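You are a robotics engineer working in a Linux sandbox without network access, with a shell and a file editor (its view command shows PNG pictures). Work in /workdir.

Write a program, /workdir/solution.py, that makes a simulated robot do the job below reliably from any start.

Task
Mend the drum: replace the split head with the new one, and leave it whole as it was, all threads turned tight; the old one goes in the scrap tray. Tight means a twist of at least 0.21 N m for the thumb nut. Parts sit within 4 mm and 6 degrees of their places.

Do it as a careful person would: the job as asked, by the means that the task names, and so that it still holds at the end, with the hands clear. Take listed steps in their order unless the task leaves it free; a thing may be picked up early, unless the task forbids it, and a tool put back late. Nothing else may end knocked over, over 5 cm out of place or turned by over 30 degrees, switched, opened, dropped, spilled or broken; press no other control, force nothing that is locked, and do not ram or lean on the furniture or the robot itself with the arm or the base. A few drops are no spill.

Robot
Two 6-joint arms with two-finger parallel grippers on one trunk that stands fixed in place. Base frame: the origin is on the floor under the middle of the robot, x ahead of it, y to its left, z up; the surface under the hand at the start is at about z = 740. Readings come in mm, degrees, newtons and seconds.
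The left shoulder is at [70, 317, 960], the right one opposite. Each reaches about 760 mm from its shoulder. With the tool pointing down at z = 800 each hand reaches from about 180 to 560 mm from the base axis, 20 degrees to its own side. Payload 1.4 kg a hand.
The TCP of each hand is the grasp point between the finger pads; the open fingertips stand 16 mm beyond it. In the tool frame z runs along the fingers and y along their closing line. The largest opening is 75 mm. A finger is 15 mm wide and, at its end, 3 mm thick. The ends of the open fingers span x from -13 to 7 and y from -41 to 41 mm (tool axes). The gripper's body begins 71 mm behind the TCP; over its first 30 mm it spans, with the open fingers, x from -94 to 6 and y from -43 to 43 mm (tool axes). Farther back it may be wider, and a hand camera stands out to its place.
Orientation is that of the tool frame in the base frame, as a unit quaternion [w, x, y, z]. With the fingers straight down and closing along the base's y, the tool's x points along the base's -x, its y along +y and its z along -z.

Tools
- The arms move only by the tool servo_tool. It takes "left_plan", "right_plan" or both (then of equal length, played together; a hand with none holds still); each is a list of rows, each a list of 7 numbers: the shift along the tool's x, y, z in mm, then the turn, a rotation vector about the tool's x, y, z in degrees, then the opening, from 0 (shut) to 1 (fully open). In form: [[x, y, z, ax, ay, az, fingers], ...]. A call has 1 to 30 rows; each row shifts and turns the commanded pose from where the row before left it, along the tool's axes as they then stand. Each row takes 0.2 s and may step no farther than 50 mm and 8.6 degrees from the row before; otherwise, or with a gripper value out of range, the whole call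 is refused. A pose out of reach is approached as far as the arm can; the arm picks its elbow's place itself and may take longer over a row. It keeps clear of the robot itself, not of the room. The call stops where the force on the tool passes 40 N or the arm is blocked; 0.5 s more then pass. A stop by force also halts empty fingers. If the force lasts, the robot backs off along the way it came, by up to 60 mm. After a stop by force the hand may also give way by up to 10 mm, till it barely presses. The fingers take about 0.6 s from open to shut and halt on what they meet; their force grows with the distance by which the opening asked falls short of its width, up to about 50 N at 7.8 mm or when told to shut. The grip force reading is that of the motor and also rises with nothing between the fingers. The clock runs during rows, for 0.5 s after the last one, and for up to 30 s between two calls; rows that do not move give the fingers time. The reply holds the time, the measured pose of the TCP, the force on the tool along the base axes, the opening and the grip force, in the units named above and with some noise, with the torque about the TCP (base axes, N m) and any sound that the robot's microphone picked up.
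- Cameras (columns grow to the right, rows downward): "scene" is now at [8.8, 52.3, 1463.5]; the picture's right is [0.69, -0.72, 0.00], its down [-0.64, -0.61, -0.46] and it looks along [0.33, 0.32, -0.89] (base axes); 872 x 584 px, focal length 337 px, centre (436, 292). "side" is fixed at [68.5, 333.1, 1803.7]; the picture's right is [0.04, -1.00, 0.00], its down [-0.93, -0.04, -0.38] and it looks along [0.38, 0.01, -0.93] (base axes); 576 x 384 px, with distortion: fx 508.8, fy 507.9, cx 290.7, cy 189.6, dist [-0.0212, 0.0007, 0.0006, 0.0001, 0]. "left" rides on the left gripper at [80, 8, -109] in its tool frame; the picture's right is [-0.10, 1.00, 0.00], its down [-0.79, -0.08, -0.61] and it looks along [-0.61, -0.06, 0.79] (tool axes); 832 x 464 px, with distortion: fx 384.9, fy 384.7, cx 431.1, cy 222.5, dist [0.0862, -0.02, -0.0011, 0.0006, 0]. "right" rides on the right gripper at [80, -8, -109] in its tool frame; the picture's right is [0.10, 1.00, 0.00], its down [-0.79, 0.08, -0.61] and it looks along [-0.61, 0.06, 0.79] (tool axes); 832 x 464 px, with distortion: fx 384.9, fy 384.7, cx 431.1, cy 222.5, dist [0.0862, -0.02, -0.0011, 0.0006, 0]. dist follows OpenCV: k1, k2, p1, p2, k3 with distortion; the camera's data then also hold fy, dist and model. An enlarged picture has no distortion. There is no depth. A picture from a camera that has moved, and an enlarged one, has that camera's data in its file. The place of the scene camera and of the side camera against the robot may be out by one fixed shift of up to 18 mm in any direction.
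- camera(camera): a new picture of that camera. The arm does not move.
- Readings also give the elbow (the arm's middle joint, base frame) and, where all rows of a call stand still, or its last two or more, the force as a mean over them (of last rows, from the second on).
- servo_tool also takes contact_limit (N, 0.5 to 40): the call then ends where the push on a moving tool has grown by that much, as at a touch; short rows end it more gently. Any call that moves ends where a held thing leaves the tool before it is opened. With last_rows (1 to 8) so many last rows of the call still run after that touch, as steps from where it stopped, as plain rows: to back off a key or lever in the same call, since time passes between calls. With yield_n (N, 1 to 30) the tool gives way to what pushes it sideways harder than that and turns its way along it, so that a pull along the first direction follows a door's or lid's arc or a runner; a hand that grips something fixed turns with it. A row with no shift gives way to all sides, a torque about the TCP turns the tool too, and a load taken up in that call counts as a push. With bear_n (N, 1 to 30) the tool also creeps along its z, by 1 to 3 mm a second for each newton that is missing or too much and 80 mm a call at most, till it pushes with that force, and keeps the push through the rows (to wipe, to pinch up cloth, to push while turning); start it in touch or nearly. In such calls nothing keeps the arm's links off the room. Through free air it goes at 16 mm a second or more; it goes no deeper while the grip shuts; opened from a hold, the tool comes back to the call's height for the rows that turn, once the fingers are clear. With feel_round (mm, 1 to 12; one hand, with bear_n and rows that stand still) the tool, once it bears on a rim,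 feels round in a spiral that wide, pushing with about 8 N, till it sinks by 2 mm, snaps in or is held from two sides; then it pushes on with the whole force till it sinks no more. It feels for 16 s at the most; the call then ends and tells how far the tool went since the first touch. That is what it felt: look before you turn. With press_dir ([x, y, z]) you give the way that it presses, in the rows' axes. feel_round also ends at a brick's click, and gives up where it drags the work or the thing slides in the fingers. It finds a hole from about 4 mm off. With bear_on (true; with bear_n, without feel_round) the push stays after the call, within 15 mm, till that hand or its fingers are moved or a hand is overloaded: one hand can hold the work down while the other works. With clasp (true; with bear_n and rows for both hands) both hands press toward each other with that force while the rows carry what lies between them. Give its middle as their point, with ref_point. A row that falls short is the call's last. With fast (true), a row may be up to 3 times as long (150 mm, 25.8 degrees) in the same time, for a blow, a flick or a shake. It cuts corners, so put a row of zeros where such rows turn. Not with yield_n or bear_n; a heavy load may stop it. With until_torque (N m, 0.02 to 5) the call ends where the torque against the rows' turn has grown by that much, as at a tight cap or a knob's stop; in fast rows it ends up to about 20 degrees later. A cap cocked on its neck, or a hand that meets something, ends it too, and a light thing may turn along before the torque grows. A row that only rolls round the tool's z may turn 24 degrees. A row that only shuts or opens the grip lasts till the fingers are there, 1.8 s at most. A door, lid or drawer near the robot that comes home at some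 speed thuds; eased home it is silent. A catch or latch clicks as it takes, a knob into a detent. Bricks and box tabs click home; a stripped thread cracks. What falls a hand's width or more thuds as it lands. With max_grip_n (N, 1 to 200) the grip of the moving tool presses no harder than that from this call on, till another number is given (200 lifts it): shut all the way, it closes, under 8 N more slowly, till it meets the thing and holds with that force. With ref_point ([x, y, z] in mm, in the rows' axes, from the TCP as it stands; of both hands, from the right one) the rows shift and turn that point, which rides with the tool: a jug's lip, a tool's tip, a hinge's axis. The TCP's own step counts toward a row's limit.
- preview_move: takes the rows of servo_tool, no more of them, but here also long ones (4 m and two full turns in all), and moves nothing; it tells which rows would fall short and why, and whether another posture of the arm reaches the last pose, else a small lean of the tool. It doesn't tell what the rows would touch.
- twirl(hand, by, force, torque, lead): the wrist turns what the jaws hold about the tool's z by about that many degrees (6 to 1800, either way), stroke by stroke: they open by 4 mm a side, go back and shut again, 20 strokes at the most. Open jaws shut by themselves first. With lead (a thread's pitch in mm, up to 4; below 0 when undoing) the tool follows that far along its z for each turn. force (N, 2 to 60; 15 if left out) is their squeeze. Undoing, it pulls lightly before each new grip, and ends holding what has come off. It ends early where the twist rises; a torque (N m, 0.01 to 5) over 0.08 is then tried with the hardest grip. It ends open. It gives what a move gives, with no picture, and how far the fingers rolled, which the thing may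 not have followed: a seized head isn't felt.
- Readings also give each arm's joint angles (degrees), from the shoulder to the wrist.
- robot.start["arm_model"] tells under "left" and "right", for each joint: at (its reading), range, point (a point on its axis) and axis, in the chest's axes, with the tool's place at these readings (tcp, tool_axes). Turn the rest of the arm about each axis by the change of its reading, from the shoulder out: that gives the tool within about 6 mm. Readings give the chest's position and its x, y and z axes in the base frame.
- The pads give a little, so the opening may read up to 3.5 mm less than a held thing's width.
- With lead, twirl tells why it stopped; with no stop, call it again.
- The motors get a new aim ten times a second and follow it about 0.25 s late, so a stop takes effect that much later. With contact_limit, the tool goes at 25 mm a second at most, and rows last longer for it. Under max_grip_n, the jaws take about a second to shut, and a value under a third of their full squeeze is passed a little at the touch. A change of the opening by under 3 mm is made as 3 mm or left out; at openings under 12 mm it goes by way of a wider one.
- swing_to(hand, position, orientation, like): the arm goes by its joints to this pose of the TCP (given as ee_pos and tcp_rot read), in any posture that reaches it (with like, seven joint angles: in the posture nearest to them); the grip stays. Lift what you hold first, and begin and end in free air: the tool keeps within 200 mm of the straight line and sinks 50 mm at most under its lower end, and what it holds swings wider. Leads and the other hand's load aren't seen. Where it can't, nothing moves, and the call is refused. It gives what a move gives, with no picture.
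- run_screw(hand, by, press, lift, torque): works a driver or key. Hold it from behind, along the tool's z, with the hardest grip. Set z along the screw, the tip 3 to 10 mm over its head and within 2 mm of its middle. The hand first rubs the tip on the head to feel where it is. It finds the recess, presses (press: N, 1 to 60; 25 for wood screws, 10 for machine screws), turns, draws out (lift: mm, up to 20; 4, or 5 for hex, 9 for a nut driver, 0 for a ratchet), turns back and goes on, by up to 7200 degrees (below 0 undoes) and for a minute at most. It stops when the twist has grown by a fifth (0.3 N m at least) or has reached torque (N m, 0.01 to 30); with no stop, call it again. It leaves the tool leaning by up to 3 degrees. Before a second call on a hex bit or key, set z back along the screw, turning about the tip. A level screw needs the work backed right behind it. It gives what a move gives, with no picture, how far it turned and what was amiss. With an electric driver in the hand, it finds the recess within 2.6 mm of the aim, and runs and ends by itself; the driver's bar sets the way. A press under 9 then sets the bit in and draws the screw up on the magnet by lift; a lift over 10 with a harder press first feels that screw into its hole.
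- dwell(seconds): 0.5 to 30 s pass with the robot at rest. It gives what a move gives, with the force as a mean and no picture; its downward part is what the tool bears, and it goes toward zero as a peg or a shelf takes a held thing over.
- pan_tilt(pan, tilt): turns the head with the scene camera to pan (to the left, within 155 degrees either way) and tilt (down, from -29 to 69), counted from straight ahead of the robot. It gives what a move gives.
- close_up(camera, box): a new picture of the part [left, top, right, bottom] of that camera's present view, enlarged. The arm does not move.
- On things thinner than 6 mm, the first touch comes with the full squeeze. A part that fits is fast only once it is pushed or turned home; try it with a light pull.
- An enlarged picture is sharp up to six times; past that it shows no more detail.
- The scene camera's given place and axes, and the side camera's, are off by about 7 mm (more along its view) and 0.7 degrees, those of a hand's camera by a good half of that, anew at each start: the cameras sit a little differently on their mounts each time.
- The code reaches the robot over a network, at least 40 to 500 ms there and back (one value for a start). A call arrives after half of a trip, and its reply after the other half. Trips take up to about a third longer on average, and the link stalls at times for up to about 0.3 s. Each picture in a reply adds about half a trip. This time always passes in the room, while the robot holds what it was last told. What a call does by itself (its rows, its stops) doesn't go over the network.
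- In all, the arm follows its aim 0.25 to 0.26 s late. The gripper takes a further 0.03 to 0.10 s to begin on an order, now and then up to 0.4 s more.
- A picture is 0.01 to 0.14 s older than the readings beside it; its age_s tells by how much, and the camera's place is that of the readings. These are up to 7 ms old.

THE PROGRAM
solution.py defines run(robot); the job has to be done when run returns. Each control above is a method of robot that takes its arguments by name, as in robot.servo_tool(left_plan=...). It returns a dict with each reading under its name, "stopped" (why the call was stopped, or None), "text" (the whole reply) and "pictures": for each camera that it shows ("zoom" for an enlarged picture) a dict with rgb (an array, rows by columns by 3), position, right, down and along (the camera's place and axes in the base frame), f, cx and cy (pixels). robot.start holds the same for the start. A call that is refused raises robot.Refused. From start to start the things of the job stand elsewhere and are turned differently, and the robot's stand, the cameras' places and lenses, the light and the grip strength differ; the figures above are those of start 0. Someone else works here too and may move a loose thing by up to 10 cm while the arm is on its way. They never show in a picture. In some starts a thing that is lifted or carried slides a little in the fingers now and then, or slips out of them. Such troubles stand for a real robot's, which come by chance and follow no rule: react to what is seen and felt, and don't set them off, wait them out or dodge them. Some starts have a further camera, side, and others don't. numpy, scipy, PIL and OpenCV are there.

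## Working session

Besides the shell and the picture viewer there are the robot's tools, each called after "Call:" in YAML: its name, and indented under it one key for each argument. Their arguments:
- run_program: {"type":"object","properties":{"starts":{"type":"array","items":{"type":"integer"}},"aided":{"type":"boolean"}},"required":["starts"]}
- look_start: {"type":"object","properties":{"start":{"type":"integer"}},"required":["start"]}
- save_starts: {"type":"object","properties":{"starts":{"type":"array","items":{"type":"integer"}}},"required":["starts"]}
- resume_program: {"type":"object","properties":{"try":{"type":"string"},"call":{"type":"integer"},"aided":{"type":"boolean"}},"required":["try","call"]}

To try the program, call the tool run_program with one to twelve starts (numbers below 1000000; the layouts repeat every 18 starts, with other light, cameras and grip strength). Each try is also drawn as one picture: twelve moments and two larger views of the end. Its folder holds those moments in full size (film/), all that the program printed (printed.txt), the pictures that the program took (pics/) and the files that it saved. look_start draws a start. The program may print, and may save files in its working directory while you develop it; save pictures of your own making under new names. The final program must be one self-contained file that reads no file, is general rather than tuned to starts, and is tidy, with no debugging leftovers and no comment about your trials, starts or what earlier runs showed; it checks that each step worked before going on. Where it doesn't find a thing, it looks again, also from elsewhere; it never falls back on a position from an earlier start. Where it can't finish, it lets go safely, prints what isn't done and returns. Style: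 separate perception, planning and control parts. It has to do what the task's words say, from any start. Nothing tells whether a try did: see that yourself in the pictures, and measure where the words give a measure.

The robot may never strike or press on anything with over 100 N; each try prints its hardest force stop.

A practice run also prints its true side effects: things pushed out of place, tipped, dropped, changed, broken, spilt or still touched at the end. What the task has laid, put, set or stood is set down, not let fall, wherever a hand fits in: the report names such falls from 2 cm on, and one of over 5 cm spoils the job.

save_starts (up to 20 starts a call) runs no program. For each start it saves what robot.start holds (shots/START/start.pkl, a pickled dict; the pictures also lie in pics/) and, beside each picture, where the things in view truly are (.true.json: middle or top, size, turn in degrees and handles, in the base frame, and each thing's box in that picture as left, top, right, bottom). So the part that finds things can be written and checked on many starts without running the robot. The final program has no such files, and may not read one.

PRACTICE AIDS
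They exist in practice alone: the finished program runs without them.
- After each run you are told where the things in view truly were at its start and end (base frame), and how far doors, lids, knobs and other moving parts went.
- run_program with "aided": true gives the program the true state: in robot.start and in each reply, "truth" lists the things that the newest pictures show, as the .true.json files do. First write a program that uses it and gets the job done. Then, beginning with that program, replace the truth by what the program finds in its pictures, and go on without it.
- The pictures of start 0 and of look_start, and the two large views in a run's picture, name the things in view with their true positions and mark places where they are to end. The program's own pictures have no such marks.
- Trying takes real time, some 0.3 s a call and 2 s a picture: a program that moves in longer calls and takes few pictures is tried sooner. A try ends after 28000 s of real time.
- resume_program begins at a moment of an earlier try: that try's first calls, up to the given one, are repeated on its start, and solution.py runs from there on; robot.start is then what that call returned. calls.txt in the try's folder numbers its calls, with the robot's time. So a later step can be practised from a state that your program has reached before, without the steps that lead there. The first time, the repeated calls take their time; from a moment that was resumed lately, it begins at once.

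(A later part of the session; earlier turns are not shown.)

```bash
cd /workdir && python3 - <<'E'
import cv2, numpy as np
names="527_right 529_zoom 582_right 584_zoom 601_zoom 603_zoom 604_zoom 617_zoom 619_zoom".split()
ims=[]
for n in ["507_right","511_right","582_right","584_zoom","601_zoom","603_zoom","604_zoom","619_zoom","621_zoom"]:
    im=cv2.imread(f"runs/040_start266/pics/{n}.png"); im=cv2.resize(im,(520,330)); cv2.putText(im,n,(5,20),0,0.7,(0,0,255),2); ims.append(im)
cv2.imwrite("/tmp/m266.png",np.vstack([np.hstack(ims[i:i+3]) for i in (0,3,6)]))
E
cat build.sh; cat dev/lib4.py | head -120; cat dev/ck.py
```

```text
#!/bin/bash
# usage: build.sh [dev files...]
cd /workdir; cat src/*.py "$@" > solution.py; python3 -c "import ast;ast.parse(open('solution.py').read())"


# ---- development only
import pickle as _pickle, time as _time, traceback as _tb, copyreg as _copyreg
np.set_printoptions(precision=2, suppress=True, linewidth=220)
LOG=[]; _notes=open('notes.txt','w'); SPENT={}
def note(*a): _print(*a,file=_notes,flush=True)
_print=print
def print(*a):
    if not str(a[0]).startswith("Trying again"): _print(*a)
def trace(): note('MISHAP #',Logged.count,' < '.join(f'{f.name}' for f in _tb.extract_tb(__import__('sys').exc_info()[2])[:0:-1]),'|',__import__('sys').exc_info()[1])
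class Logged:
    count=0; truth=None; time=0
    def __init__(self, robot):
        self._r=robot; self.start=robot.start; self.Refused=robot.Refused; self.t0=_time.time(); Logged.truth=robot.start.get('truth')
        LOG.append(('start',{}, self._strip(robot.start)))
    def _strip(self,r):
        o={k:v for k,v in r.items() if k!='pictures'}
        o['pictures']={c:{a:b for a,b in p.items() if a!='rgb'} for c,p in r.get('pictures',{}).items()}
        return o
    def __getattr__(self,name):
        f=getattr(self._r,name)
        def g(**kw):
            t=_time.time(); r=f(**kw); Logged.count+=1; s=SPENT.setdefault(name,[0,0]); s[0]+=1; s[1]+=_time.time()-t
            LOG.append((name,kw,self._strip(r))); Logged.time=r.get('t',Logged.time)
            Logged.truth=r.get('truth',Logged.truth)
            extra=[l for l in r['text'].split('\n') if not l.startswith(('left_','right_','t:','chest','head pan','left joints','right joints'))]
            if name not in ('camera','close_up') and (extra or r.get('stopped')): note('   #',Logged.count,name,str(extra or r.get('stopped'))[:150])
            return r
        return g
def draw(pic,shape,T,others=(),img=None,col=None):
    if img is None: img=np.ascontiguousarray(pic.rgb[...,::-1]).copy()
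    rows,px,n,s=visible_edges(pic,shape,T,others)
    cols=[(0,0,255),(0,255,0),(255,0,0),(255,0,255),(255,255,0),(0,160,255)]
    for r,p in zip(rows,px):
        cv2.circle(img,tuple(np.rint(p*16).astype(int)),12,col or (0,0,255),-1,cv2.LINE_AA,4)
    return img
def overlay(tag,pic,shape,T,others=()): cv2.imwrite(f'o{Logged.count:04d}{tag}.jpg',draw(pic,shape,T,others),[1,70])
TRUE={'drum':'small drum shell','hoop':'drum hoop','tray':'scrap tray','old head':'split head',**dict.fromkeys(NUTS,'thumb nut')}
def truth_of(name,near=None):
    t=Logged.truth
    if t is None: return ''
    ts=[x for x in (t['things'] if isinstance(t,dict) else t) if x['name']==TRUE.get(name,name) and 'centre' in x]
    if not ts: return ''
    x=min(ts,key=lambda n:flat_distance(n['centre'],near)) if near is not None else ts[0]
    return 'true %s %d %d'%([int(v) for v in x['centre']],x['yaw'],x['tilt'])
def tr(work): return truth_of(work.name,work.arm.tool[:3,3])+' '+truth_of('drum')
def seen(eyes,viewer,name,pic,shape,fit,others,mm,level,noise):
    W=eyes.world; P=W.place(name); guess=inv(W.estimator.camera(viewer))@W.place(name,level); d=untwist(inv(guess)@fit.T)
    core=name=='drum' and mm in (0,2,3)
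    note('  core' if core else ' look '+name,viewer.name[0],mm,'#',Logged.count,'sup %.2f n %d sur %.0f'%(fit.support,fit.count,fit.surprise),'d',d[[0,1,2,5]].round(1),*(() if core else ('est',P[:2,3].round(1),'%.1f'%heading(P[:,0]),truth_of(name,P[:3,3]))))
    if not core and (mm>1 or fit.support<0.36 or viewer.name=='scene' or name!='drum' or Logged.count%4==0): overlay('' if mm<1 else '_%d'%mm,pic,shape,fit.T,others)
def held(eyes,arm,pic,centred,fit,pivot):
    T=arm.mount@fit.T@shift(*-pivot)@arm.load_pose; c=apply(arm.tool@T,[0,0,SHAPES[arm.load].height/2])
    note(' held',arm.load,'#',Logged.count,'sup %.2f n %d'%(fit.support,fit.count),'moved',untwist(shift(*-pivot)@T@inv(arm.load_pose)@shift(*pivot)).round(1),'tilt %.1f'%tilt_of(arm.tool@T),'w',arm.width,'est',c.round(1),truth_of(arm.load,c))
    overlay('h',pic,centred,fit.T)
def fallen(name,pic,fit,T,camera,others):
    c=middle_of(SHAPES[name],T)
    note(' fallen',name,'#',Logged.count,'sup %.2f n %d sur %.0f'%(fit.support,fit.count,fit.surprise),'est',c.round(1),'tilt %.0f toward %.0f'%(tilt_of(T),heading(T[:,2])),truth_of(name,c))
    overlay('x',pic,FALLEN[name],inv(camera)@T,others)
def sighted(eyes,arm,pic,guess,fit,others):
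    W=eyes.world; T=inv(W.place('drum'))@W.estimator.camera(eyes.scene)@fit.T; c=(W.place('drum')@T)[:3,3]-W.place('drum')[:3,3]
    note(' sight',arm.load,'#',Logged.count,'sup %.2f n %d'%(fit.support,fit.count),'moved',untwist(inv(guess)@fit.T).round(1),'rel',c.round(1),'yaw %.1f tilt %.1f'%(heading(T[:,0]),tilt_of(T)),truth_of(arm.load),truth_of('drum'))
    overlay('s',pic,SHAPES[arm.load],fit.T,others)
def checkpoint(job,name=None):
    name=name or str(10-len(job.steps))
    class P(_pickle.Pickler):
        def persistent_id(self,o):
            if isinstance(o,Logged): return 'robot'
            if isinstance(o,type) and globals().get(o.__name__) is o and o.__module__==Crew.__module__: return 'C:'+o.__name__
        def reducer_override(self,o):
            if isinstance(o,Picture): return (_copyreg._reconstructor,(type(o),object,None),{k:v for k,v in o.__dict__.items() if k not in ('rgb','tone','blocked')})
            if type(o).__module__==Crew.__module__ and not isinstance(o,type): return (_copyreg._reconstructor,(type(o),object,None),{k:({a:b for a,b in v.items() if a!='pictures'} if k=='reply' else v) for k,v in o.__dict__.items()})
            return NotImplemented
    with open(f'ck_{name}.pkl','wb') as f: P(f).dump((Logged.count,job.crew,job.tightened,len(job.steps)))
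    note('CHECKPOINT',name,Logged.count,job.steps[0][0],'t',Logged.time,'real %.0f'%(_time.time()-job.crew.robot.t0))
def restore(robot,path):
    class U(_pickle.Unpickler):
        def persistent_load(self,i): return robot if i=='robot' else globals()[i[2:]]
    Logged.count,crew,tight,left=U(open(path,'rb')).load()
    global Crew
    C=Crew; Crew=lambda r: crew
    try: job=Job(robot)
    finally: Crew=C
    job.tightened=tight if isinstance(tight,list) else [0]*4; left+=isinstance(tight,set); job.steps=job.steps[len(job.steps)-left:]
    return job
def run(robot):
    robot=Logged(robot)
    try: main(robot)
    except BaseException:
        note(_tb.format_exc()); raise
    finally: _pickle.dump(LOG,open('log.pkl','wb')); note('END t',Logged.time,'real %.0f cpu %.0f'%(_time.time()-robot.t0,_time.process_time()),{k:(a,round(b)) for k,(a,b) in SPENT.items()})
def main(robot): Job(robot).do()
# offline access to a checkpoint: crew=load(path)
exec(open('/workdir/dev/off.py').read())
import pickle as _pickle
def load(path):
    class U(_pickle.Unpickler):
        def persistent_load(self,i): return None if i=='robot' else globals()[i[2:]]
    c=U(open(path,'rb')).load()[1]; c.world.corners=table_corners(c.world.table>0); return c
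```

View /tmp/m266.png

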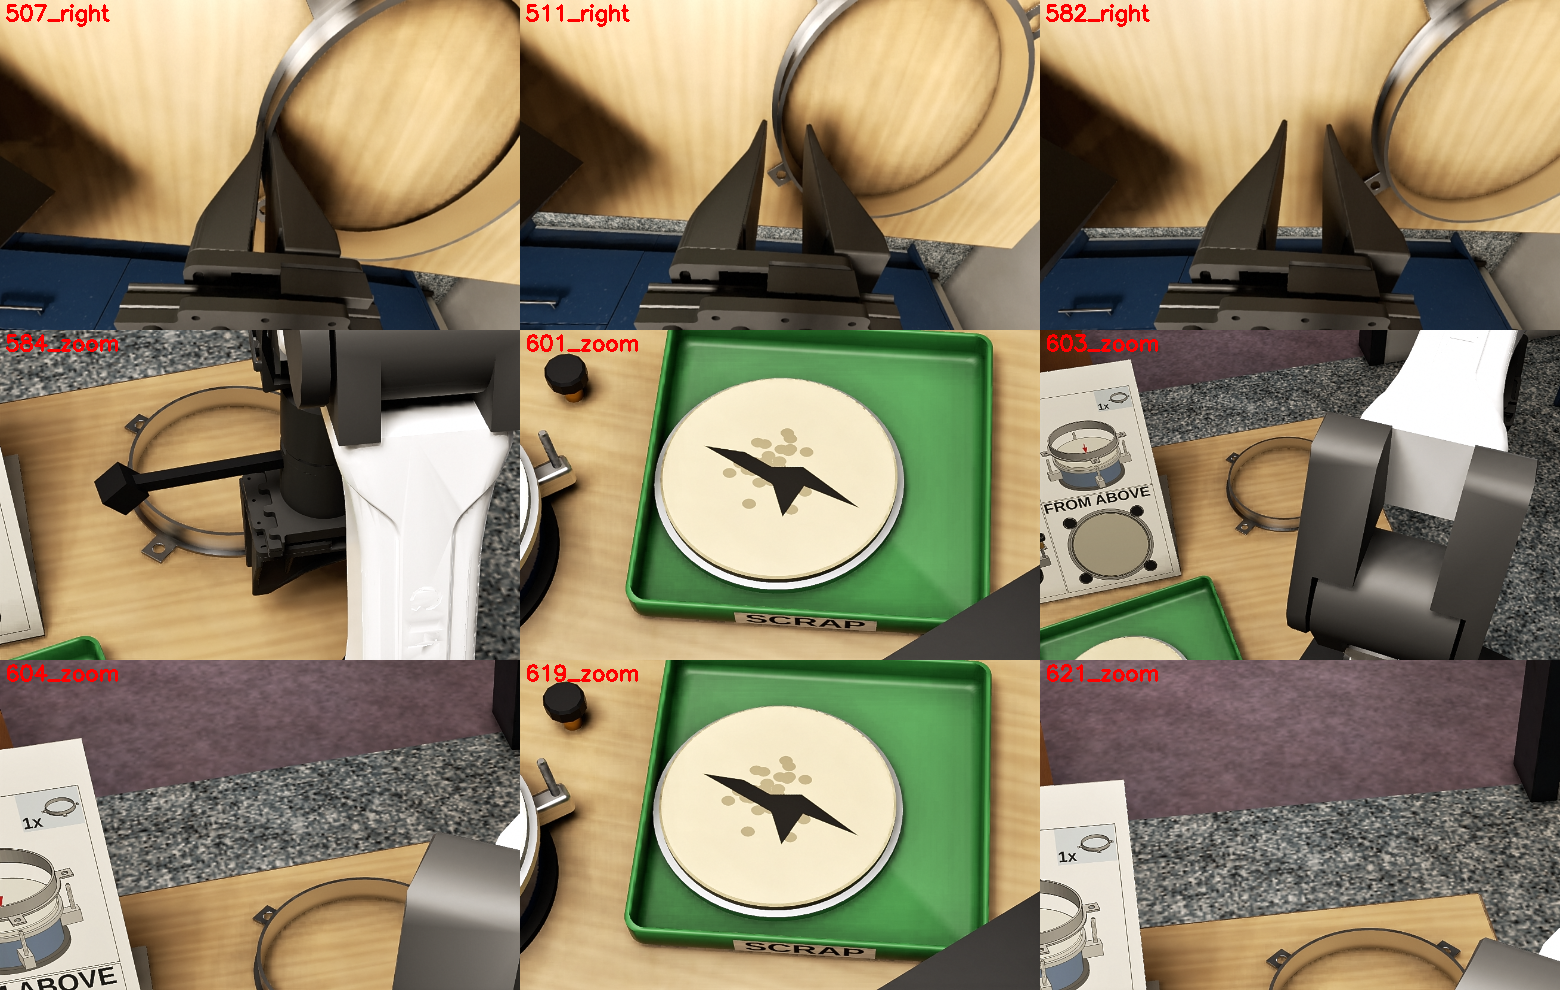

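```bash
cd /workdir && cat src/60_eyes.py src/27_fallen.py && sed -n 1,190p src/40_world.py
```

```text
# ======================================================================================
# Perception in action: the cameras keep the world up to date
# ======================================================================================

class Eyes:
    """Takes pictures with the scene camera or a hand's camera, the viewer, and measures things in them."""

    DOUBTS = ((0.4, 0.2, 0.2), (6, 5, 0.27), (40, 15, 0.3))     # a thing's move in mm and degrees; support needed
    ROD_DOUBTS = ((0, 0, 0.3), (2, 5, 0.42), (3, 18, 0.42))     # the same for the drum's turn, which only its rods show
    LOOSE = np.array([1.5, 1.5, 0.3, 0.2, 0.2, 0.7])            # play of the head and the hoop on the shell
    COARSE = np.array([2, 2, 6, 0.5, 0.5, 0.5])                 # error of a fit of the tray, whose walls are thick
    SLIP = {NUT: ((3, 0.8, 3, 2.5, 4, 0.1), PINCH), HOOP: ((3, 0.5, 2, 2, 3, 1.5), PINCH),
            HEAD: ((3, 0.7, 3, 4, 0.1, 2), TIPS)}               # how a held part may shift, and about which point

    def __init__(self, world, scene, arms):
        self.world, self.estimator, self.scene, self.arms = world, world.estimator, scene, arms

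    def view(self, viewer, centre=None, radius=0.0):
        """A picture without the robot's own parts, enlarged round a ball if one is given."""
        box = None
        if centre is not None:
            if viewer is self.scene:
                viewer.face(centre)
            box = viewer.lens.box_round(apply(inv(self.estimator.camera(viewer)), centre), radius)
        pic = viewer.picture(box)
        for arm in self.arms if viewer is self.scene else ():
            centres, radii = arm.reach.bulk(arm.q)
            pic.block_balls(apply(inv(self.estimator.camera(viewer)), centres), radii)
        return pic

    def view_of(self, viewer, name, margin=25.0):
        shape = SHAPES[name]
        if viewer is not self.scene:
            return self.view(viewer)
        return self.view(viewer, middle_of(shape, self.world.pose(name)), shape.radius + margin)

    def _in_the_way(self, viewer, name):
        """(shape, pose in the camera's frame) of what may hide a thing."""
        back, world = inv(self.estimator.camera(viewer)), self.world
        others = [(SHAPES[arm.load], back @ arm.tool @ arm.load_pose) for arm in self.arms if arm.load not in (None, name)]
        return others + [(drum_shape(world.fitted), back @ world.place("drum"))] * (name != "drum")

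    def _hide_other_knobs(self, viewer, pic, name):
        world, back = self.world, inv(self.estimator.camera(viewer))
        knobs = [apply(back @ world.pose(other), (NUT_HEIGHT - 7) * UP) for other in NUTS
                 if other != name and (other in world.fitted or other in world.standing)]
        pic.block_balls(knobs, np.full(len(knobs), KNOB_RADIUS + 4))

    def _mute_drum(self, viewer, pic):
        """Take the round edges of the drum and its head out of a picture, since they look like the hoop's."""
        drum = inv(self.estimator.camera(viewer)) @ self.world.place("drum")
        points = np.vstack([circle(radius, z, 1.0)[:, :3] for radius, z in DRUM_CIRCLES])
        pic.mute(apply(drum, points[~drum_shape(self.world.fitted).hides(points, inv(drum)[:3, 3])]), 1.3)

    def _measure(self, viewer, pic, name, shape, noise, doubts):
        """Fit a level thing, allowing for ever larger moves until it is found well, and take the result in."""
        estimator, level = self.estimator, self.world.pose(name)[2, 3] - TABLE
        others, before = self._in_the_way(viewer, name), estimator.P
        best, after = None, before
        for mm, degrees, least in doubts:
            estimator.P = before.copy()
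            estimator.doubt(name, mm, degrees)
            fit = locate(pic, shape, *estimator.expect(viewer, name, level, noise), others)
            seen(self, viewer, name, pic, shape, fit, others, mm, level, noise)  #DBG
            if fit.holds(least) and fit.found > 12 + mm + 1.5 * degrees and (best is None or fit.merit > 1.15 * best.merit):
                best, after = fit, estimator.P
            if best and best.support > 0.36:
                break
        estimator.P = after
        if best:
            estimator.observe(viewer, name, level, noise, best)
        return best is not None

    def _measure_toppled(self, viewer, pic, name):
        shape, T, camera = FALLEN[name], self.world.pose(name), self.estimator.camera(viewer)
        middle = shift(*middle_of(shape, T))
        centred, others = Group([(shape, inv(middle) @ T)]), self._in_the_way(viewer, name)
        fit = locate(pic, centred, inv(camera) @ middle, np.diag(np.square([6, 6, 3 + shape.radius / 20, 5, 5, 7])), others)
        T = camera @ fit.T @ inv(middle) @ T
        fallen(name, pic, fit, T, camera, others)  #DBG
        return self._accept(name, fit, T, shape.likely)

    def _accept(self, name, fit, T, least):
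        good = fit.holds(least) and fit.count > (50 if name in NUTS else 140) and self.world.possible(name, T)
        if good:
            self.world.lay(name, T)
        return good

    def _measure_drum(self, viewer, pic, doubts):
        """First as a whole, then by its rods and nuts alone. A drum that has moved untouched has a new home."""
        world, before = self.world, self.world.astray()
        if not self._measure(viewer, pic, "drum", drum_shape(world.fitted), viewer.NOISE + self.LOOSE, doubts):
            return False
        if flat_distance(before[:3, 3], world.astray()[:3, 3]) > 20:
            pic = self.view_of(viewer, "drum")
            self._measure(viewer, pic, "drum", drum_shape(world.fitted), viewer.NOISE + self.LOOSE, ((10, 15, 0.3),))
        self._measure(viewer, pic, "drum", drum_shape(world.fitted, muted=(HEAD, HOOP)), viewer.NOISE, self.ROD_DOUBTS)
        if not world.touched and flat_distance(before[:3, 3], world.astray()[:3, 3]) > 20:
            self.estimator.mark("home", "drum")
        world.touched = False
        return True

    def look(self, viewer, name, pic=None, doubts=DOUBTS):
        """Measure where a thing stands; returns whether it was seen. A part that may topple must fit well."""
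        pic = pic or self.view_of(viewer, name)
        if name == "drum":
            return self._measure_drum(viewer, pic, doubts)
        if name in NUTS:
            self._hide_other_knobs(viewer, pic, name)
        if self.world.toppled(name):
            return self._measure_toppled(viewer, pic, name)
        if name in AS_FOUND:
            doubts = [(mm, degrees, SHAPES[name].likely) for mm, degrees, _ in doubts[:2]]
        return self._measure(viewer, pic, name, SHAPES[name], viewer.NOISE + self.COARSE * (name == "tray"), doubts)

    def search(self, viewer, name, near, radius):
        """Find a part that may lie in any way within a radius of a point; returns whether it was seen."""
        shape, world, hints = FALLEN[name], self.world, []
        for radius in (radius, 25):
            pic = self.view(viewer, near, max(radius + shape.radius + 15, 75 * (viewer is not self.scene)))
            self._hide_other_knobs(viewer, pic, name)
            camera, others = self.estimator.camera(viewer), self._in_the_way(viewer, name)
            if name == "hoop":
                self._mute_drum(viewer, pic)
            fit, T = FallenSearch(pic, camera, name, world, others).best(near, radius, hints)
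            fallen(name, pic, fit, T, camera, others)  #DBG
            if not fit.holds(0.2):
                break
            near, hints = middle_of(shape, T), [T]
        return self._accept(name, fit, T, shape.sure)

    def confirm(self, arm, name):
        """Measure a thing that the hand has come to; it must still be about where it was.
        One that a search has just found may be out of sight behind the hand."""
        before, just_found = inv(arm.tool) @ self.world.pose(name), name in self.world.just_found
        self.world.just_found.discard(name)
        if not (self.look(arm, name) or self.look(self.scene, name) or just_found):
            if name in AS_FOUND:
                self.world.lose(name, self.world.pose(name))
            raise Mishap(f"the {name} is not seen where it was")
        if flat_distance((arm.tool @ before)[:3, 3], self.world.pose(name)[:3, 3]) > 20:
            raise Mishap(f"the {name} has moved")

    def check_load(self, arm, pic=None):
        """Measure how the held part sits between the fingers; it must still be there."""
        shape, (sigma, pivot) = SHAPES[arm.load], self.SLIP[SHAPES[arm.load]]
        if not arm.gripping:
            raise Mishap(f"the {arm.load} is not between the fingers")
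        if pic is None:
            pic = self.view(arm, middle_of(NUT, arm.tool @ arm.load_pose), 52) if shape is NUT else self.view(arm)
        centred = Group([(shape, shift(*-pivot) @ arm.load_pose)])
        fit = locate_held(pic, centred, inv(arm.mount) @ shift(*pivot), sigma)
        held(self, arm, pic, centred, fit, pivot)  #DBG
        if fit.holds(0.33):
            arm.hold(arm.load, arm.mount @ fit.T @ shift(*-pivot) @ arm.load_pose)

    def sight(self, arm):
        """Measure the held part against the drum in one picture from the scene camera; returns whether it could."""
        pic = self.view(self.scene, self.world.place("drum", 75)[:3, 3], 135)
        self.look(self.scene, "drum", pic, self.DOUBTS[:2])
        camera = self.estimator.camera(self.scene)
        guess, others = inv(camera) @ arm.tool @ arm.load_pose, self._in_the_way(self.scene, arm.load)
        fit = locate_held(pic, SHAPES[arm.load], guess, (4, 4, 2, 2, 2, 2), others)
        if arm.load == "hoop":
            fit = best_spin(pic, HOOP, fit, (2, 2, 1, 1, 1, 2), others)
        sighted(self, arm, pic, guess, fit, others)  #DBG
        if fit.holds(0.3):
            arm.hold(arm.load, inv(arm.tool) @ camera @ fit.T)
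        return fit.holds(0.3)

    def rod_tip(self, arm, i):
        """Where the tip of a rod is, from a picture that also shows the nut which the hand holds over it."""
        tip = self.world.rod(i, ROD_TOP)
        pic = self.view(arm, tip + 28 * UP, 42)
        self.check_load(arm, pic)
        guess, others = inv(arm.camera) @ shift(*tip), [(NUT, inv(arm.mount) @ arm.load_pose)]
        fit = locate(pic, ROD_TIP, guess, np.diag(np.square([2, 2, 0.3, 1.5, 1.5, 0.1])), others)
        note('   tip', Logged.count, 'sup %.2f n %d' % (fit.support, fit.count), (arm.camera @ fit.T)[:3, 3] - tip)  #DBG
        overlay('t', pic, ROD_TIP, fit.T, others)  #DBG
        return (arm.camera @ fit.T)[:3, 3] if fit.holds(0.5) else tip

    def fitted_pose(self, viewer, name):
        """The pose in the drum's frame of a part that should sit on the drum; None if it is not seen there."""
        world = self.world
        pic = self.view_of(viewer, "drum")
        self.look(viewer, "drum", pic)
        drum = inv(self.estimator.camera(viewer)) @ world.place("drum")
        others = [(drum_shape({other: T for other, T in world.fitted.items() if other != name}), drum)]
        fit = locate_held(pic, SHAPES[name], drum @ world.fitted.get(name, SEATS[name]), (5, 5, 4, 3, 3, 1.5), others)
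        note(' fitted', name, Logged.count, 'sup %.2f n %d' % (fit.support, fit.count), untwist(inv(drum @ SEATS[name]) @ fit.T))  #DBG
        overlay('f', pic, SHAPES[name], fit.T, others)  #DBG
        return inv(drum) @ fit.T if fit.holds(0.3) else None


# ======================================================================================
# Perception: parts that have fallen or been moved
# ======================================================================================

class FallenSearch:
    """Searches one picture for a part that may lie in any way that the world allows, on any of a few levels."""

    LEVELS = (2.0, NEW_HEAD_LEVEL, 52.0, SHELL_TOP)

    def __init__(self, pic, camera, name, world, others):
        self.pic, self.camera, self.name, self.world, self.others = pic, camera, name, world, others
        self.shape, self.eye = FALLEN[name], camera[:3, 3]
        self.attitudes = [rested(self.shape, turn(z=360 * k / count) @ turn(y=tilt) @ shift(z=-self.shape.height / 2), 0)
                          for tilt, count in self.shape.tilts.items() for k in range(count)]

    def credible(self, T, slack):
        """A ring that is seen edge-on would match any straight edge."""
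        edge_on = self.name not in NUTS and abs(unit(self.eye - T[:3, 3]) @ T[:3, 2]) < 0.25
        return not edge_on and self.world.possible(self.name, T, slack)

    def guesses(self, near, radius):
        """Yields a pose for each attitude where its edges match best within a radius of a point, the best first."""
        eye, back, out = self.eye, inv(self.camera), []
        scale = self.pic.f[0] / np.linalg.norm(near - eye)
        cell = int(np.clip(max(2.5 * scale, radius * scale / 40), 2, 8))
        ground = max(self.world.ground(near + radius * s * direction(a)) for a in range(0, 360, 30) for s in (0, 0.5, 1))
        for attitude, level in itertools.product(self.attitudes, [level for level in self.LEVELS if level < ground + 8]):
            height = TABLE + level + middle_of(self.shape, attitude)[2]
            at = eye + (near - eye) * (height - eye[2]) / (near[2] - eye[2])
            T = shift(at[0], at[1], TABLE + level) @ attitude
            for score, count, S in best_shifts(self.pic, ROUND[self.name], back @ T, radius * scale, cell, ()):
                ray = middle_of(self.shape, self.camera @ S) - eye
                if ray[2] < 0:
                    out.append((score - 0.2 * count, shift(*(eye + ray * (height - eye[2]) / ray[2] - at)) @ T))
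        return (T for _, T in sorted(out, key=lambda guess: -guess[0]) if self.credible(T, 22))

    def refined(self, shape, T, reaches):
        """(fit, pose); the part may turn about its middle, and rise by a small share of its size."""
        middle = shift(*middle_of(shape, T))
        prior, tipping = inv(self.camera) @ middle, 2 if abs(T[2, 2]) > 0.999 else 8
        sigma = [10, 10, 3 + shape.radius / 8, tipping, tipping, 10]
        fit = refine(self.pic, Group([(shape, inv(middle) @ T)]), prior, prior, np.diag(1 / np.square(sigma)),
                     reaches, self.others)
        return fit, self.camera @ fit.T @ inv(middle) @ T

    def ranked(self, shape, starts, reaches, slack=12.0):
        """The credible (fit, pose) pairs that some starts lead to, the best first, and last the first start unfitted."""
        pairs = [self.refined(shape, T, reaches) for T in starts]
        pairs.sort(key=lambda pair: -pair[0].evidence)
        return [pair for pair in pairs if self.credible(pair[1], slack)] + [(Fit(T), T) for T in starts[:1]]

    def polished(self, T):
        """The best (fit, pose) at any spin, and among the poses that look much alike: nearer, farther or a little tilted."""
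        fit, T = self.ranked(self.shape, [T @ turn(z=spin) for spin in self.shape.spins], (8, 5, 3, 3), 22)[0]
        for _ in range(2):
            middle = shift(*middle_of(self.shape, T))
            step = self.shape.radius / 6 * unit(middle[:3, 3] - self.eye)
            starts = [shift(*(k * step)) @ T for k in (0, -1, 1, -2, 2)]
            starts += [middle @ turn(*(9 * direction(way))) @ inv(middle) @ T for way in range(0, 360, 60)]
            fit, T = self.ranked(self.shape, starts, (6, 4, 3, 3))[0]
        return fit, T

    def best(self, near, radius, hints=()):
        """The best (fit, pose) within a radius of a point; hints are poses that are worth trying."""
        def first_unlike(poses, count, mark, apart):
            out = []
            for T in poses:
                out += [T] * all(np.linalg.norm(mark(T) - mark(other)) > apart for other in out)
                if len(out) == count:
                    break
            return out

        def middle(T):
            return middle_of(self.shape, T)

        places = first_unlike(self.guesses(near, radius), 3, middle, 30)
        starts = [T for place in places for T in itertools.islice(self.guesses(middle(place), 25), 14)]
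        rough = [T for _, T in self.ranked(ROUND[self.name], starts, (10, 7, 5, 3, 3), 22)]
        rough = first_unlike([*hints, *rough], 4, lambda T: np.r_[middle(T), 80 * T[:3, 2]], 12)
        return max(map(self.polished, rough), key=lambda pair: pair[0].evidence, default=(Fit(np.eye(4)), np.eye(4)))


# ======================================================================================
# Planning: what stands where, and how far an arm keeps from it
# ======================================================================================

PARKED = np.array([75.0, -17, 15, 72, 0, 0])            # of the left arm; the right one is its mirror image
HAND_CAMERA = (80, 0, -112)                             # in the tool's frame


def corner_distance(beside, above):
    """Signed distance from a prism, given the distances from its side and from its end."""
    return np.hypot(np.maximum(beside, 0), np.maximum(above, 0)) + np.minimum(np.maximum(beside, above), 0)


def body_clearance(balls):
    """The gap between each ball (x, y, z, radius) and the room that the robot keeps free round its plate and trunk."""
    x, y, z, radius = np.moveaxis(balls, -1, 0)
    plate = corner_distance(np.maximum(x - PLATE[1, 0], np.abs(y) - PLATE[1, 1]), np.maximum(z - PLATE[1, 2], PLATE[0, 2] - z))
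    return np.minimum(plate - 14, np.hypot(x, y) - 90) - radius


class World:
    """All that is known of the table and the parts. A part is fitted to the drum, stands somewhere, is held or is lost."""

    def __init__(self):
        self.estimator = Estimator()
        self.table = self.leaflet = None                    # top views of the distance to the edge of each
        self.corners = self.surveyed = None                 # where the table's corners and the drum are in those views
        self.fitted = dict(AS_FOUND)                        # name: pose in the drum's frame
        self.standing = {}                                  # name: pose in the frame of its place on the table
        self.lost = {}                                      # name: pose at which it was last known
        self.just_found = set()                             # parts that were lost, and that no hand has come to since
        self.missed = []                                    # tool poses of the pinches tried since a part was last lifted
        self.touched = False                                # whether a hand was at the drum since it was last seen

    def place(self, name, height=0.0):
        return self.estimator.place(name, height)

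    def pose(self, name):
        if name in self.fitted:
            return self.place("drum") @ self.fitted[name]
        return self.place(name) @ self.standing.get(name, np.eye(4))

    def stand(self, name, T, sigma=(3, 3, 2)):
        self.estimator.put(name, T, sigma)
        self.standing[name] = inv(self.place(name)) @ T

    def toppled(self, name):
        return name in self.standing and bool(tilt_of(self.standing[name]) > 0.1)

    def on_table(self, name):
        return name in self.standing and not self.toppled(name) and abs(self.standing[name][2, 3]) < 1

    def in_tray(self, name):
        rim = apply(self.pose(name), SHAPES[name].rim)
        return self.ground(rim.mean(0)) == TRAY_FLOOR and rim[:, 2].max() < TABLE + TRAY_HEIGHT - 4

    def remove(self, name):
        self.fitted.pop(name, None)
        self.standing.pop(name, None)

    @contextlib.contextmanager
    def without(self, name):
        """For planning what comes after a part has been taken up from where it stands."""
        standing = dict(self.standing)
        self.standing.pop(name, None)
        try:
            yield
        finally:
            self.standing = standing

    def lose(self, name, T):
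        self.remove(name)
        self.lost[name] = T

    def touch(self):
        self.estimator.doubt("drum", 2, 1)
        self.touched = True

    def misses(self, poses):
        """For each tool pose, how often a pinch like it has failed."""
        return sum(np.abs((poses - T) * [1, 1, 1, 0.02]).max((1, 2)) < 0.2 for T in self.missed)

    def rod(self, i, height=0.0, drum="drum"):
        return (self.place(drum) @ rod_pose(i, height))[:3, 3]

    def astray(self):
        """The drum's pose against the place where it belongs."""
        return inv(self.place("home")) @ self.place("drum")

    def share_astray(self):
        """How much of its leeway the drum has used up."""
        T = self.astray()
        return np.hypot(np.hypot(*T[:2, 3]) / 50, heading(T[:, 0]) / 30)

    def on_map(self, P):
        return P - self.place("survey")[:3, 3] + self.surveyed

    def ground(self, point):
        """The height at which a part that is let go over a point comes to lie."""
        if flat_distance(point, self.place("drum")[:3, 3]) < HEAD_RADIUS:
            return HEAD_SEAT + HEAD_HEIGHT
        if "rest" in self.standing and flat_distance(point, self.place("rest")[:3, 3]) < 35:
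            return NEW_HEAD_LEVEL
        return TRAY_FLOOR if np.abs(apply(inv(self.place("tray")), point)[:2]).max() < TRAY_HALF else 0.0

    def lay(self, name, T):
        """Note a part that was found at a pose; one that lies about level on the ground is taken to do so exactly."""
        level = self.ground(T[:3, 3])
        flat = tilt_of(T) < (25 if name in NUTS else 3.5) and abs(T[2, 3] - TABLE - level) < 9 and level < HEAD_SEAT
        self.stand(name, levelled(T, TABLE + level) if flat else T)

    def vacant(self, name, middle):
        """Whether a lost part can have its middle at a point: over the table, off the leaflet, and apart from like parts."""
        like = [other for other in (*self.standing, *(set(self.fitted) & set(NUTS)))
                if other != name and not isinstance(SHAPES[other], Block) and (other in NUTS) == (name in NUTS)]
        point = self.on_map(middle)
        return (cv2.pointPolygonTest(self.corners, point[:2].tolist(), True) > -25 and TopView.lookup(self.leaflet, point) > 0
                and all(np.linalg.norm(middle_of(SHAPES[other], self.pose(other)) - middle) > 24 for other in like))

    def possible(self, name, T, slack=12.0):
        """Whether a lost part can lie within some mm of a pose: in a vacant place, neither in the table nor in the shell,
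        and not in the air. What is aslant leans on something, and a ring may also lie level across it."""
        middle = middle_of(SHAPES[name], T)
        balls = np.vstack([rim_balls(SHAPES[name], T), [*middle, 0]])
        x, y, z = apply(inv(self.place("drum")), balls[:, :3]).T
        sunk = -np.minimum(z, corner_distance(np.hypot(x, y) - SHELL_RADIUS, z - SHELL_TOP)).min()
        if name in NUTS:
            aslant = 25 < tilt_of(T) < 55 or 103 < tilt_of(T) < 160
            afloat = max(z.min() - self.ground(middle), aslant * self.clearance(balls, ["table"]).min())
        else:
            props = balls[z > z.max() / 3] if tilt_of(T) > 6 else np.array([[*middle, 45]])
            afloat = self.clearance(props, ["table"]).min(initial=z.max()) - 8
        return max(sunk, afloat) < slack and self.vacant(name, middle)

    def cylinders(self):
        """(name, foot, radius, height) of cylinders that hold the round things which are upright."""
        middle, hoop_on = self.place("drum")[:3, 3], "hoop" in self.fitted
        out = [("drum", middle, HEAD_RADIUS, HEAD_SEAT + HEAD_HEIGHT)]
        out += [("hoop's wall", middle, HEAD_RADIUS, HOOP_SEAT + HOOP_HEIGHT)] * hoop_on
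        for i, nut in enumerate(NUTS):
            foot = self.rod(i)
            out += [("lug", foot, 10, 46), (f"rod {i}", foot, 4, ROD_TOP)] + [("ear", foot, 13, NUT_SEAT)] * hoop_on
            if nut in self.fitted:
                out.append((f"knob {i}", foot, KNOB_RADIUS, self.fitted[nut][2, 3] + NUT_HEIGHT))
        return out + [(name, self.place(name)[:3, 3], SHAPES[name].radius, T[2, 3] + SHAPES[name].height)
                      for name, T in self.standing.items() if not self.toppled(name)]

    def clearance(self, balls, ignore=()):
        """The gap between each ball (x, y, z, radius) and the nearest obstacle."""
        def prism(side, top):
            return corner_distance(side, P[..., 2] - top)

        P = balls[..., :3]
        gap = P[..., 2] - (-np.inf if "table" in ignore else TABLE)
        if self.leaflet is not None:
            gap = np.minimum(gap, prism(TopView.lookup(self.leaflet, self.on_map(P)), TABLE + LEAFLET_HEIGHT) - 15)
        if "tray" in self.estimator.slots and "tray" not in ignore:
            wall = np.abs(np.abs(apply(inv(self.place("tray")), P)[..., :2]).max(-1) - TRAY_HALF + 2.5) - 2.5
            gap = np.minimum(gap, prism(wall, TABLE + TRAY_HEIGHT))
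        for name, foot, radius, height in self.cylinders() if "drum" in self.estimator.slots else []:
            if name not in ignore:
                side = np.hypot(P[..., 0] - foot[0], P[..., 1] - foot[1]) - radius
                gap = np.minimum(gap, prism(np.abs(side + 2) - 2 if name == "hoop's wall" else side, TABLE + height))
        for name in filter(self.toppled, self.standing):
            if name not in ignore:
                shape, (x, y, z) = SHAPES[name], np.moveaxis(apply(inv(self.pose(name)), P), -1, 0)
                gap = np.minimum(gap, corner_distance(np.hypot(x, y) - shape.radius, np.maximum(z - shape.height, -z)))
        return gap - balls[..., 3]


def hand_balls(width):
    """Balls (x, y, z, radius) in the tool's frame that stand for the fingers, the gripper and its camera."""
    levels, backs, thick = np.array(Fingers.SECTIONS)[::-1].T
    balls = []
    for z in (16, 9, 2, -5, -11, -18, -26, -36, -48, -62):
        back, side = np.interp(z, levels, backs), width / 2 + np.interp(z, levels, thick)
        balls += [(x, y, z, 0) for x in np.linspace(back, 6, int((6 - back) / 16) + 2) for y in (-side, side)]
        balls += [(back, y, z, 0) for y in (-side / 3, side / 3) if z < -15]
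    balls += [(x, y, z, 0) for x in (-94, -44, 6) for y in (-44, 0, 44) for z in (-71, -101)]
    return np.array(balls + [(-44, 0, -125, 38), (-44, 0, -160, 38), (30, 0, -135, 18), (*HAND_CAMERA, 31)], float)


def rim_balls(shape, T):
    return np.column_stack([apply(T, shape.rim), np.zeros(len(shape.rim))])


class Reach:
    """Which poses one arm can take and how clear of everything it then is."""
```

```bash
cd /workdir && bash build.sh dev/lib4.py && cat dev/off.py | head -40; cat dev/fall.sh; sed -n 1,80p dev/fall.py; grep -n "FALLEN\|ROUND\|likely\|sure" src/20_shapes.py
```

```text
import pickle,sys,glob,time,os
def note(*a): pass
exec(''.join(open(f).read() for f in sorted(glob.glob('/workdir/src/*.py'))))
np.set_printoptions(precision=1, suppress=True, linewidth=220)
START=pickle.load(open('/workdir/shots/0/start.pkl','rb'))
def maps():
    if os.path.exists('/workdir/dev/maps.pkl'): return pickle.load(open('/workdir/dev/maps.pkl','rb'))
    out={}
    for f in sorted(glob.glob('/workdir/runs/01[34]_start*/scene.pkl')):
        data,t=pickle.load(open(f,'rb'))[0]; t=t['things'] if isinstance(t,dict) else t
        pic=head_picture(data); D=find_drum(pic,pic.pose); col=Colours(pic,pic.pose,D); H=find_new_head(pic,pic.pose,col,D); Tr=find_tray(pic,pic.pose,col)
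        if H is None: H=upright(686,167,771); continue
        rt=[(D,118,105),(H,100,47)]; w,l=map_table(pic,pic.pose,col,rt); b=table_outline(w)
        for d2,_ in pickle.load(open(f,'rb'))[1:]:
            p2=head_picture(d2); w|=b&map_table(p2,p2.pose,Colours(p2,p2.pose,D),rt)[0]
        c=[x for x in t if x['name']=='drum hoop'][0]['centre']
        out[int(f.split('start')[1].split('/')[0])%18]=(D,H,Tr,w,l,np.r_[np.array(c[:2])-D[:2,3],0])
    pickle.dump(out,open('/workdir/dev/maps.pkl','wb')); return out
cd /workdir; (python3 dev/fall.py 0 > /tmp/a.txt 2>/tmp/err.txt & python3 dev/fall.py 1 > /tmp/b.txt 2>/dev/null; wait); sort -n /tmp/a.txt /tmp/b.txt | sed 's/  */ /g; s/_start/_/' | cut -c1-100; tail -3 /tmp/err.txt
# offline test of the fallen-part search on recorded pictures
import sys,re,glob,time
exec(open('/workdir/dev/ck.py').read())
import json
def seen(*a): pass
import functools
@functools.cache
def numbers(R):
    L=_pickle.load(open(R+'/log.pkl','rb')); nums=sorted({int(os.path.basename(f).split('_')[0]) for f in glob.glob(R+'/pics/*.png')})
    calls=[i for i,(n,kw,r) in enumerate(L) if r.get('pictures')]
    if len(nums)==len(calls)-1: calls=calls[1:]
    return dict(zip(calls,nums))
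def data(run,n):
    n=numbers(run)[n]
    f=glob.glob(f'{run}/pics/{n:03d}_*.json')[0]; d=json.load(open(f)); d['rgb']=cv2.imread(f[:-4]+'png')[...,::-1]; return d
def cases():
    for run in sorted(glob.glob('/workdir/runs/03[4-9]_*')):
        ck=None; last=None
        for l in open(run+'/notes.txt'):
            if l.startswith('CHECKPOINT'): ck=l.split()[1]
            m=re.match(r' fallen (hoop|new head|old head) # (\d+) sup (\S+).*true \[(.*)\] (\S+) (\S+)',l)
            if not m or int(m[2]) not in numbers(run): continue
            true=np.array(eval(m[4])); d=data(run,int(m[2]))
            if d['position'][2]<1300 or last is not None and np.linalg.norm(true-last)<8: continue
            last=true; yield run,ck,m[1],int(m[2]),true,int(m[5]),int(m[6])
def setup(run,ck,name,n):
    crew=load(f'{run}/ck_{ck}.pkl'); W=crew.world; W.just_found=set(); W.missed=[]
    if name=='new head': W.stand('rest',W.place(name))
    W.remove(name); W.remove("hoop's place"); W.touch()
    L=_pickle.load(open(run+'/log.pkl','rb'))
    def true(nm,upto):
        for _,_,r in L[upto::-1]:
            for x in (r.get('truth') or {'things':[]})['things'] if isinstance(r.get('truth'),dict) else r.get('truth') or []:
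                if x['name']==nm: return x
    est=[re.search(r'# (\d+) .*est \[ *(\S+) +(\S+) *\] (\S+)',l) for l in open(run+'/notes.txt') if l.startswith(' look drum')]
    m=[m for m in est if int(m[1])<n][-1]
    W.estimator.put('drum',upright(float(m[2]),float(m[3]),TABLE,float(m[4])))
    pic=head_picture(data(run,n)); crew.scene.given=pic.pose
    crew.eyes.view=lambda *a: pic; crew.eyes.look(crew.scene,'drum',pic,Eyes.DOUBTS[:2])
    t=true('split head' if name=='hoop' and ck=='2' else 'small drum shell',n)
    return crew,W,pic,W.place('drum')[:3,3]*[1,1,0]-np.array(t['centre'])*[1,1,0]
if __name__=='__main__':
  for k,(run,ck,name,n,true,yaw,tilt) in enumerate(cases()):
    if len(sys.argv)>1 and k%2!=int(sys.argv[1]) or not eval(os.environ.get('ONLY','1')): continue
    crew,W,pic,off=setup(run,ck,name,n); out=[]
    def fallen(name,pic,fit,T,camera,others): out.append((fit,T,pic,camera,others))
    def view(viewer,centre=None,radius=0):
        p=head_picture(data(run,n)); crew.scene.given=p.pose; return p
    crew.eyes.view=view; t=time.time()
    near=W.place("drum",90)[:3,3] if ck=="2" else W.place("rest",46)[:3,3] if name=="new head" else true+[35,-25,0]
    ok=crew.eyes.search(crew.scene,name,near,130); fit,T,pic,camera,others=out[-1]
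    e=middle_of(SHAPES[name],T)-off-true
    print(k,run[-12:],n,name[:4],'ok' if ok else 'NO','sup %.2f n %d'%(fit.support,fit.count),'err',e.round().astype(int),'tilt %.0f/%d'%(tilt_of(T),tilt),'%.0fs'%(time.time()-t),'***'*int(np.linalg.norm(e)>7),flush=True)
    img=np.ascontiguousarray(pic.rgb[...,::-1]).copy()
    for p in visible_edges(pic,SHAPES[name],inv(camera)@T,others)[1]: cv2.circle(img,tuple(np.rint(p*16).astype(int)),12,(0,0,255),-1,cv2.LINE_AA,4)
    cv2.imwrite(f'/tmp/fall_{k}.jpg',img)
47:    likely, sure = 0.36, 0.52   # shares of its edges that must match: where it is expected, and anywhere else
78:    likely, sure = 0.3, 0.35
111:    likely, sure = 0.3, 0.35
224:FALLEN = {**SHAPES, "hoop": FallenHoop()}
225:ROUND = {**SHAPES, "hoop": FallenHoop(ears=())}         # what looks the same at any spin of a part
```

Call:
run_program:
  starts: [266]
  aided: true

```text
start 266: the program ran to its end; ended at 2416 s after 1265 calls; force stops 0; side effects: none; picture: runs/041_start266/film.png
truly, at the start (base frame, mm): new head middle [648.0, 164.0, 779.0], turned -116.0 degrees; drum hoop middle [417.0, 7.0, 821.0], turned -135.0 degrees; thumb nut middle [417.0, -92.0, 831.0], turned -135.0 degrees; thumb nut middle [516.0, 7.0, 831.0], turned -135.0 degrees; thumb nut middle [417.0, 106.0, 831.0], turned -135.0 degrees; thumb nut middle [318.0, 7.0, 831.0], turned -135.0 degrees; split head middle [417.0, 7.0, 809.0], turned -135.0 degrees; scrap tray top [327.0, -246.0, 744.0], turned -127.0 degrees; small drum shell middle [417.0, 7.0, 783.0], turned -135.0 degrees; scrap tray middle [327.0, -246.0, 755.0], turned -127.0 degrees
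truly, at the end (base frame, mm): new head middle [416.0, 16.0, 809.0], turned -137.0 degrees; drum hoop middle [418.0, 17.0, 821.0], turned -148.0 degrees; thumb nut middle [393.0, -81.0, 830.0], turned 169.0 degrees; thumb nut middle [512.0, -7.0, 830.0], turned 113.0 degrees; thumb nut middle [438.0, 112.0, 830.0], turned -21.0 degrees; thumb nut middle [319.0, 38.0, 830.0], turned 134.0 degrees; split head middle [326.0, -273.0, 752.0], turned -170.0 degrees; scrap tray top [327.0, -246.0, 744.0], turned -127.0 degrees
The drum is mended.
```

```bash
cd /workdir && cp old/solution_040.py solution.py; grep -n "CHECKPOINT\|MISHAP\|fallen\|look hoop\|hoop options" runs/041_start266/notes.txt | cut -c1-190 | head -40; sed -n 72,135p src/20_shapes.py
```

```text
1:CHECKPOINT 0 0 find the parts t 0 real 0
17:CHECKPOINT 1 20 take the thumb nuts off t 29.6 real 29
18:  hoop options [(5, 'l', array([688., 378.])), (59, 'r', array([ 316., -546.]))]
385:CHECKPOINT 2 426 take the hoop off t 817.0 real 1020
386:  hoop options [(56, 'r', array([ 328., -558.])), (57, 'r', array([ 328., -558.])), (62, 'r', array([ 328., -558.]))]
401: look hoop r 0.4 # 440 sup 0.52 n 306 sur 9 d [-0.3 -0.9  5.1 -2.9] est [ 321.5 -558.9] -0.6 true [319, -557, 752] 131 0
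402:CHECKPOINT 3 440 put the split head in the scrap tray t 857.4 real 1070
427:CHECKPOINT 4 470 lay the new head on the shell t 916.3 real 1125
464:CHECKPOINT 5 505 put the hoop back t 978.6 real 1188
468: look hoop r 0.4 # 508 sup 0.52 n 240 sur 1 d [ 0.1  0.4 -0.3 -0.1] est [ 322.4 -556.7] -3.5 true [319, -557, 752] 131 0
516:CHECKPOINT 6 542 put the thumb nuts back t 1052.3 real 1283
896:CHECKPOINT 7 990 tighten the thumb nuts t 1949.7 real 2496
1248:CHECKPOINT 8 1255 leave the drum in its place t 2394.2 real 3159
1255:CHECKPOINT 9 1259 see that all is in its place t 2406.8 real 3169
class Hoop:
    """Hoop with four ears; the origin is the middle of its underside."""

    radius, height = EAR_REACH - 8, HOOP_HEIGHT
    rim = np.vstack([circle(89, 0, 25)[:, :3], [EAR_REACH * direction(90 * i) for i in range(4)]])
    tilts, spins = RING_TILTS, range(0, 90, 6)
    likely, sure = 0.3, 0.35
    EAR = [(89, -10, 3), (109, -10, 3), (109, 10, 3), (89, 10, 3)]

    def __init__(self):
        self.rows = np.vstack([circle(81.1, HOOP_HEIGHT, dark=(1, 0)), circle(84.1, HOOP_HEIGHT, dark=(-1, 0)),
                               circle(89, 3, 5), circle(89, 0, 5), *(moved_rows(T, polyline(self.EAR)) for T in QUARTERS)])

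    def edges(self, eye):
        return self.rows

    def hides(self, P, eye):
        hidden = np.zeros(len(P), bool)
        for r, z0, z1 in ((81.6, 0, 23.5), (83.6, 0, 23.5), (86, 0.4, 2.6), (88.4, 0.4, 2.6)):
            hidden |= behind_cylinder(P, eye, r, z0, z1, hollow=True)
        for T in QUARTERS:
            hidden |= behind_box(apply(T, P), apply(T, eye), (85, -9.6, 0.4), (108.6, 9.6, 2.6))
        return hidden


class FallenHoop(Hoop):
    """The hoop as it looks when it lies in any way; the top of its wall, dark otherwise, may then shine."""

    def __init__(self, ears=QUARTERS):
        ear = np.vstack([polyline(self.EAR, 1.5), moved_rows(shift(ROD_CIRCLE), circle(4.5, 3, 1.5))])
        self.rows = np.vstack([circle(81.1, HOOP_HEIGHT, 4), circle(81.1, 0, 4), circle(84.1, HOOP_HEIGHT, 5),
                               circle(89, 3, 5), circle(89, 0, 5), *(moved_rows(T, ear) for T in ears)])


class Head:
    """Drum head: a film over a ring; the origin is the middle of the ring's underside."""

    radius, height, rim = HEAD_RADIUS, HEAD_HEIGHT, circle(HEAD_RADIUS, 0, 25)[:, :3]
    tilts, spins = RING_TILTS, (0,)
    likely, sure = 0.3, 0.35

    def __init__(self):
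        self.rows = np.vstack([circle(78.9, HEAD_HEIGHT, dark=(1, -1)),
                               circle(HEAD_RADIUS, 8, 4), circle(HEAD_RADIUS, 0, 4)])

    def edges(self, eye):
        """Seen edge-on, the far side of the film could be taken for the near side of the ring, so it is left out."""
        edge_on = abs(eye[2] - HEAD_HEIGHT / 2) < 0.15 * np.hypot(*eye[:2])
        return self.rows[self.rows[:, :2] @ eye[:2] > HEAD_RADIUS ** 2] if edge_on else self.rows

    def hides(self, P, eye):
        return behind_cylinder(P, eye, 78.4, 1, HEAD_HEIGHT - 0.3) | behind_cylinder(P, eye, 84, 0.3, 7.7)


class Shell:
    """Drum shell with its foot, lugs and rods; the origin is on the table under its middle."""

    radius, height = ROD_CIRCLE + KNOB_RADIUS, NUT_SEAT + NUT_HEIGHT

    def edges(self, eye):
        rows = [circle(84, 0, 5, dark=(-1, 0))]
        for T in QUARTERS:
            at = T @ shift(ROD_CIRCLE)
            rows.append(moved_rows(at, outline([(3, 46), (3, ROD_TOP)], apply(inv(at), eye), ends=(False, True))))
```

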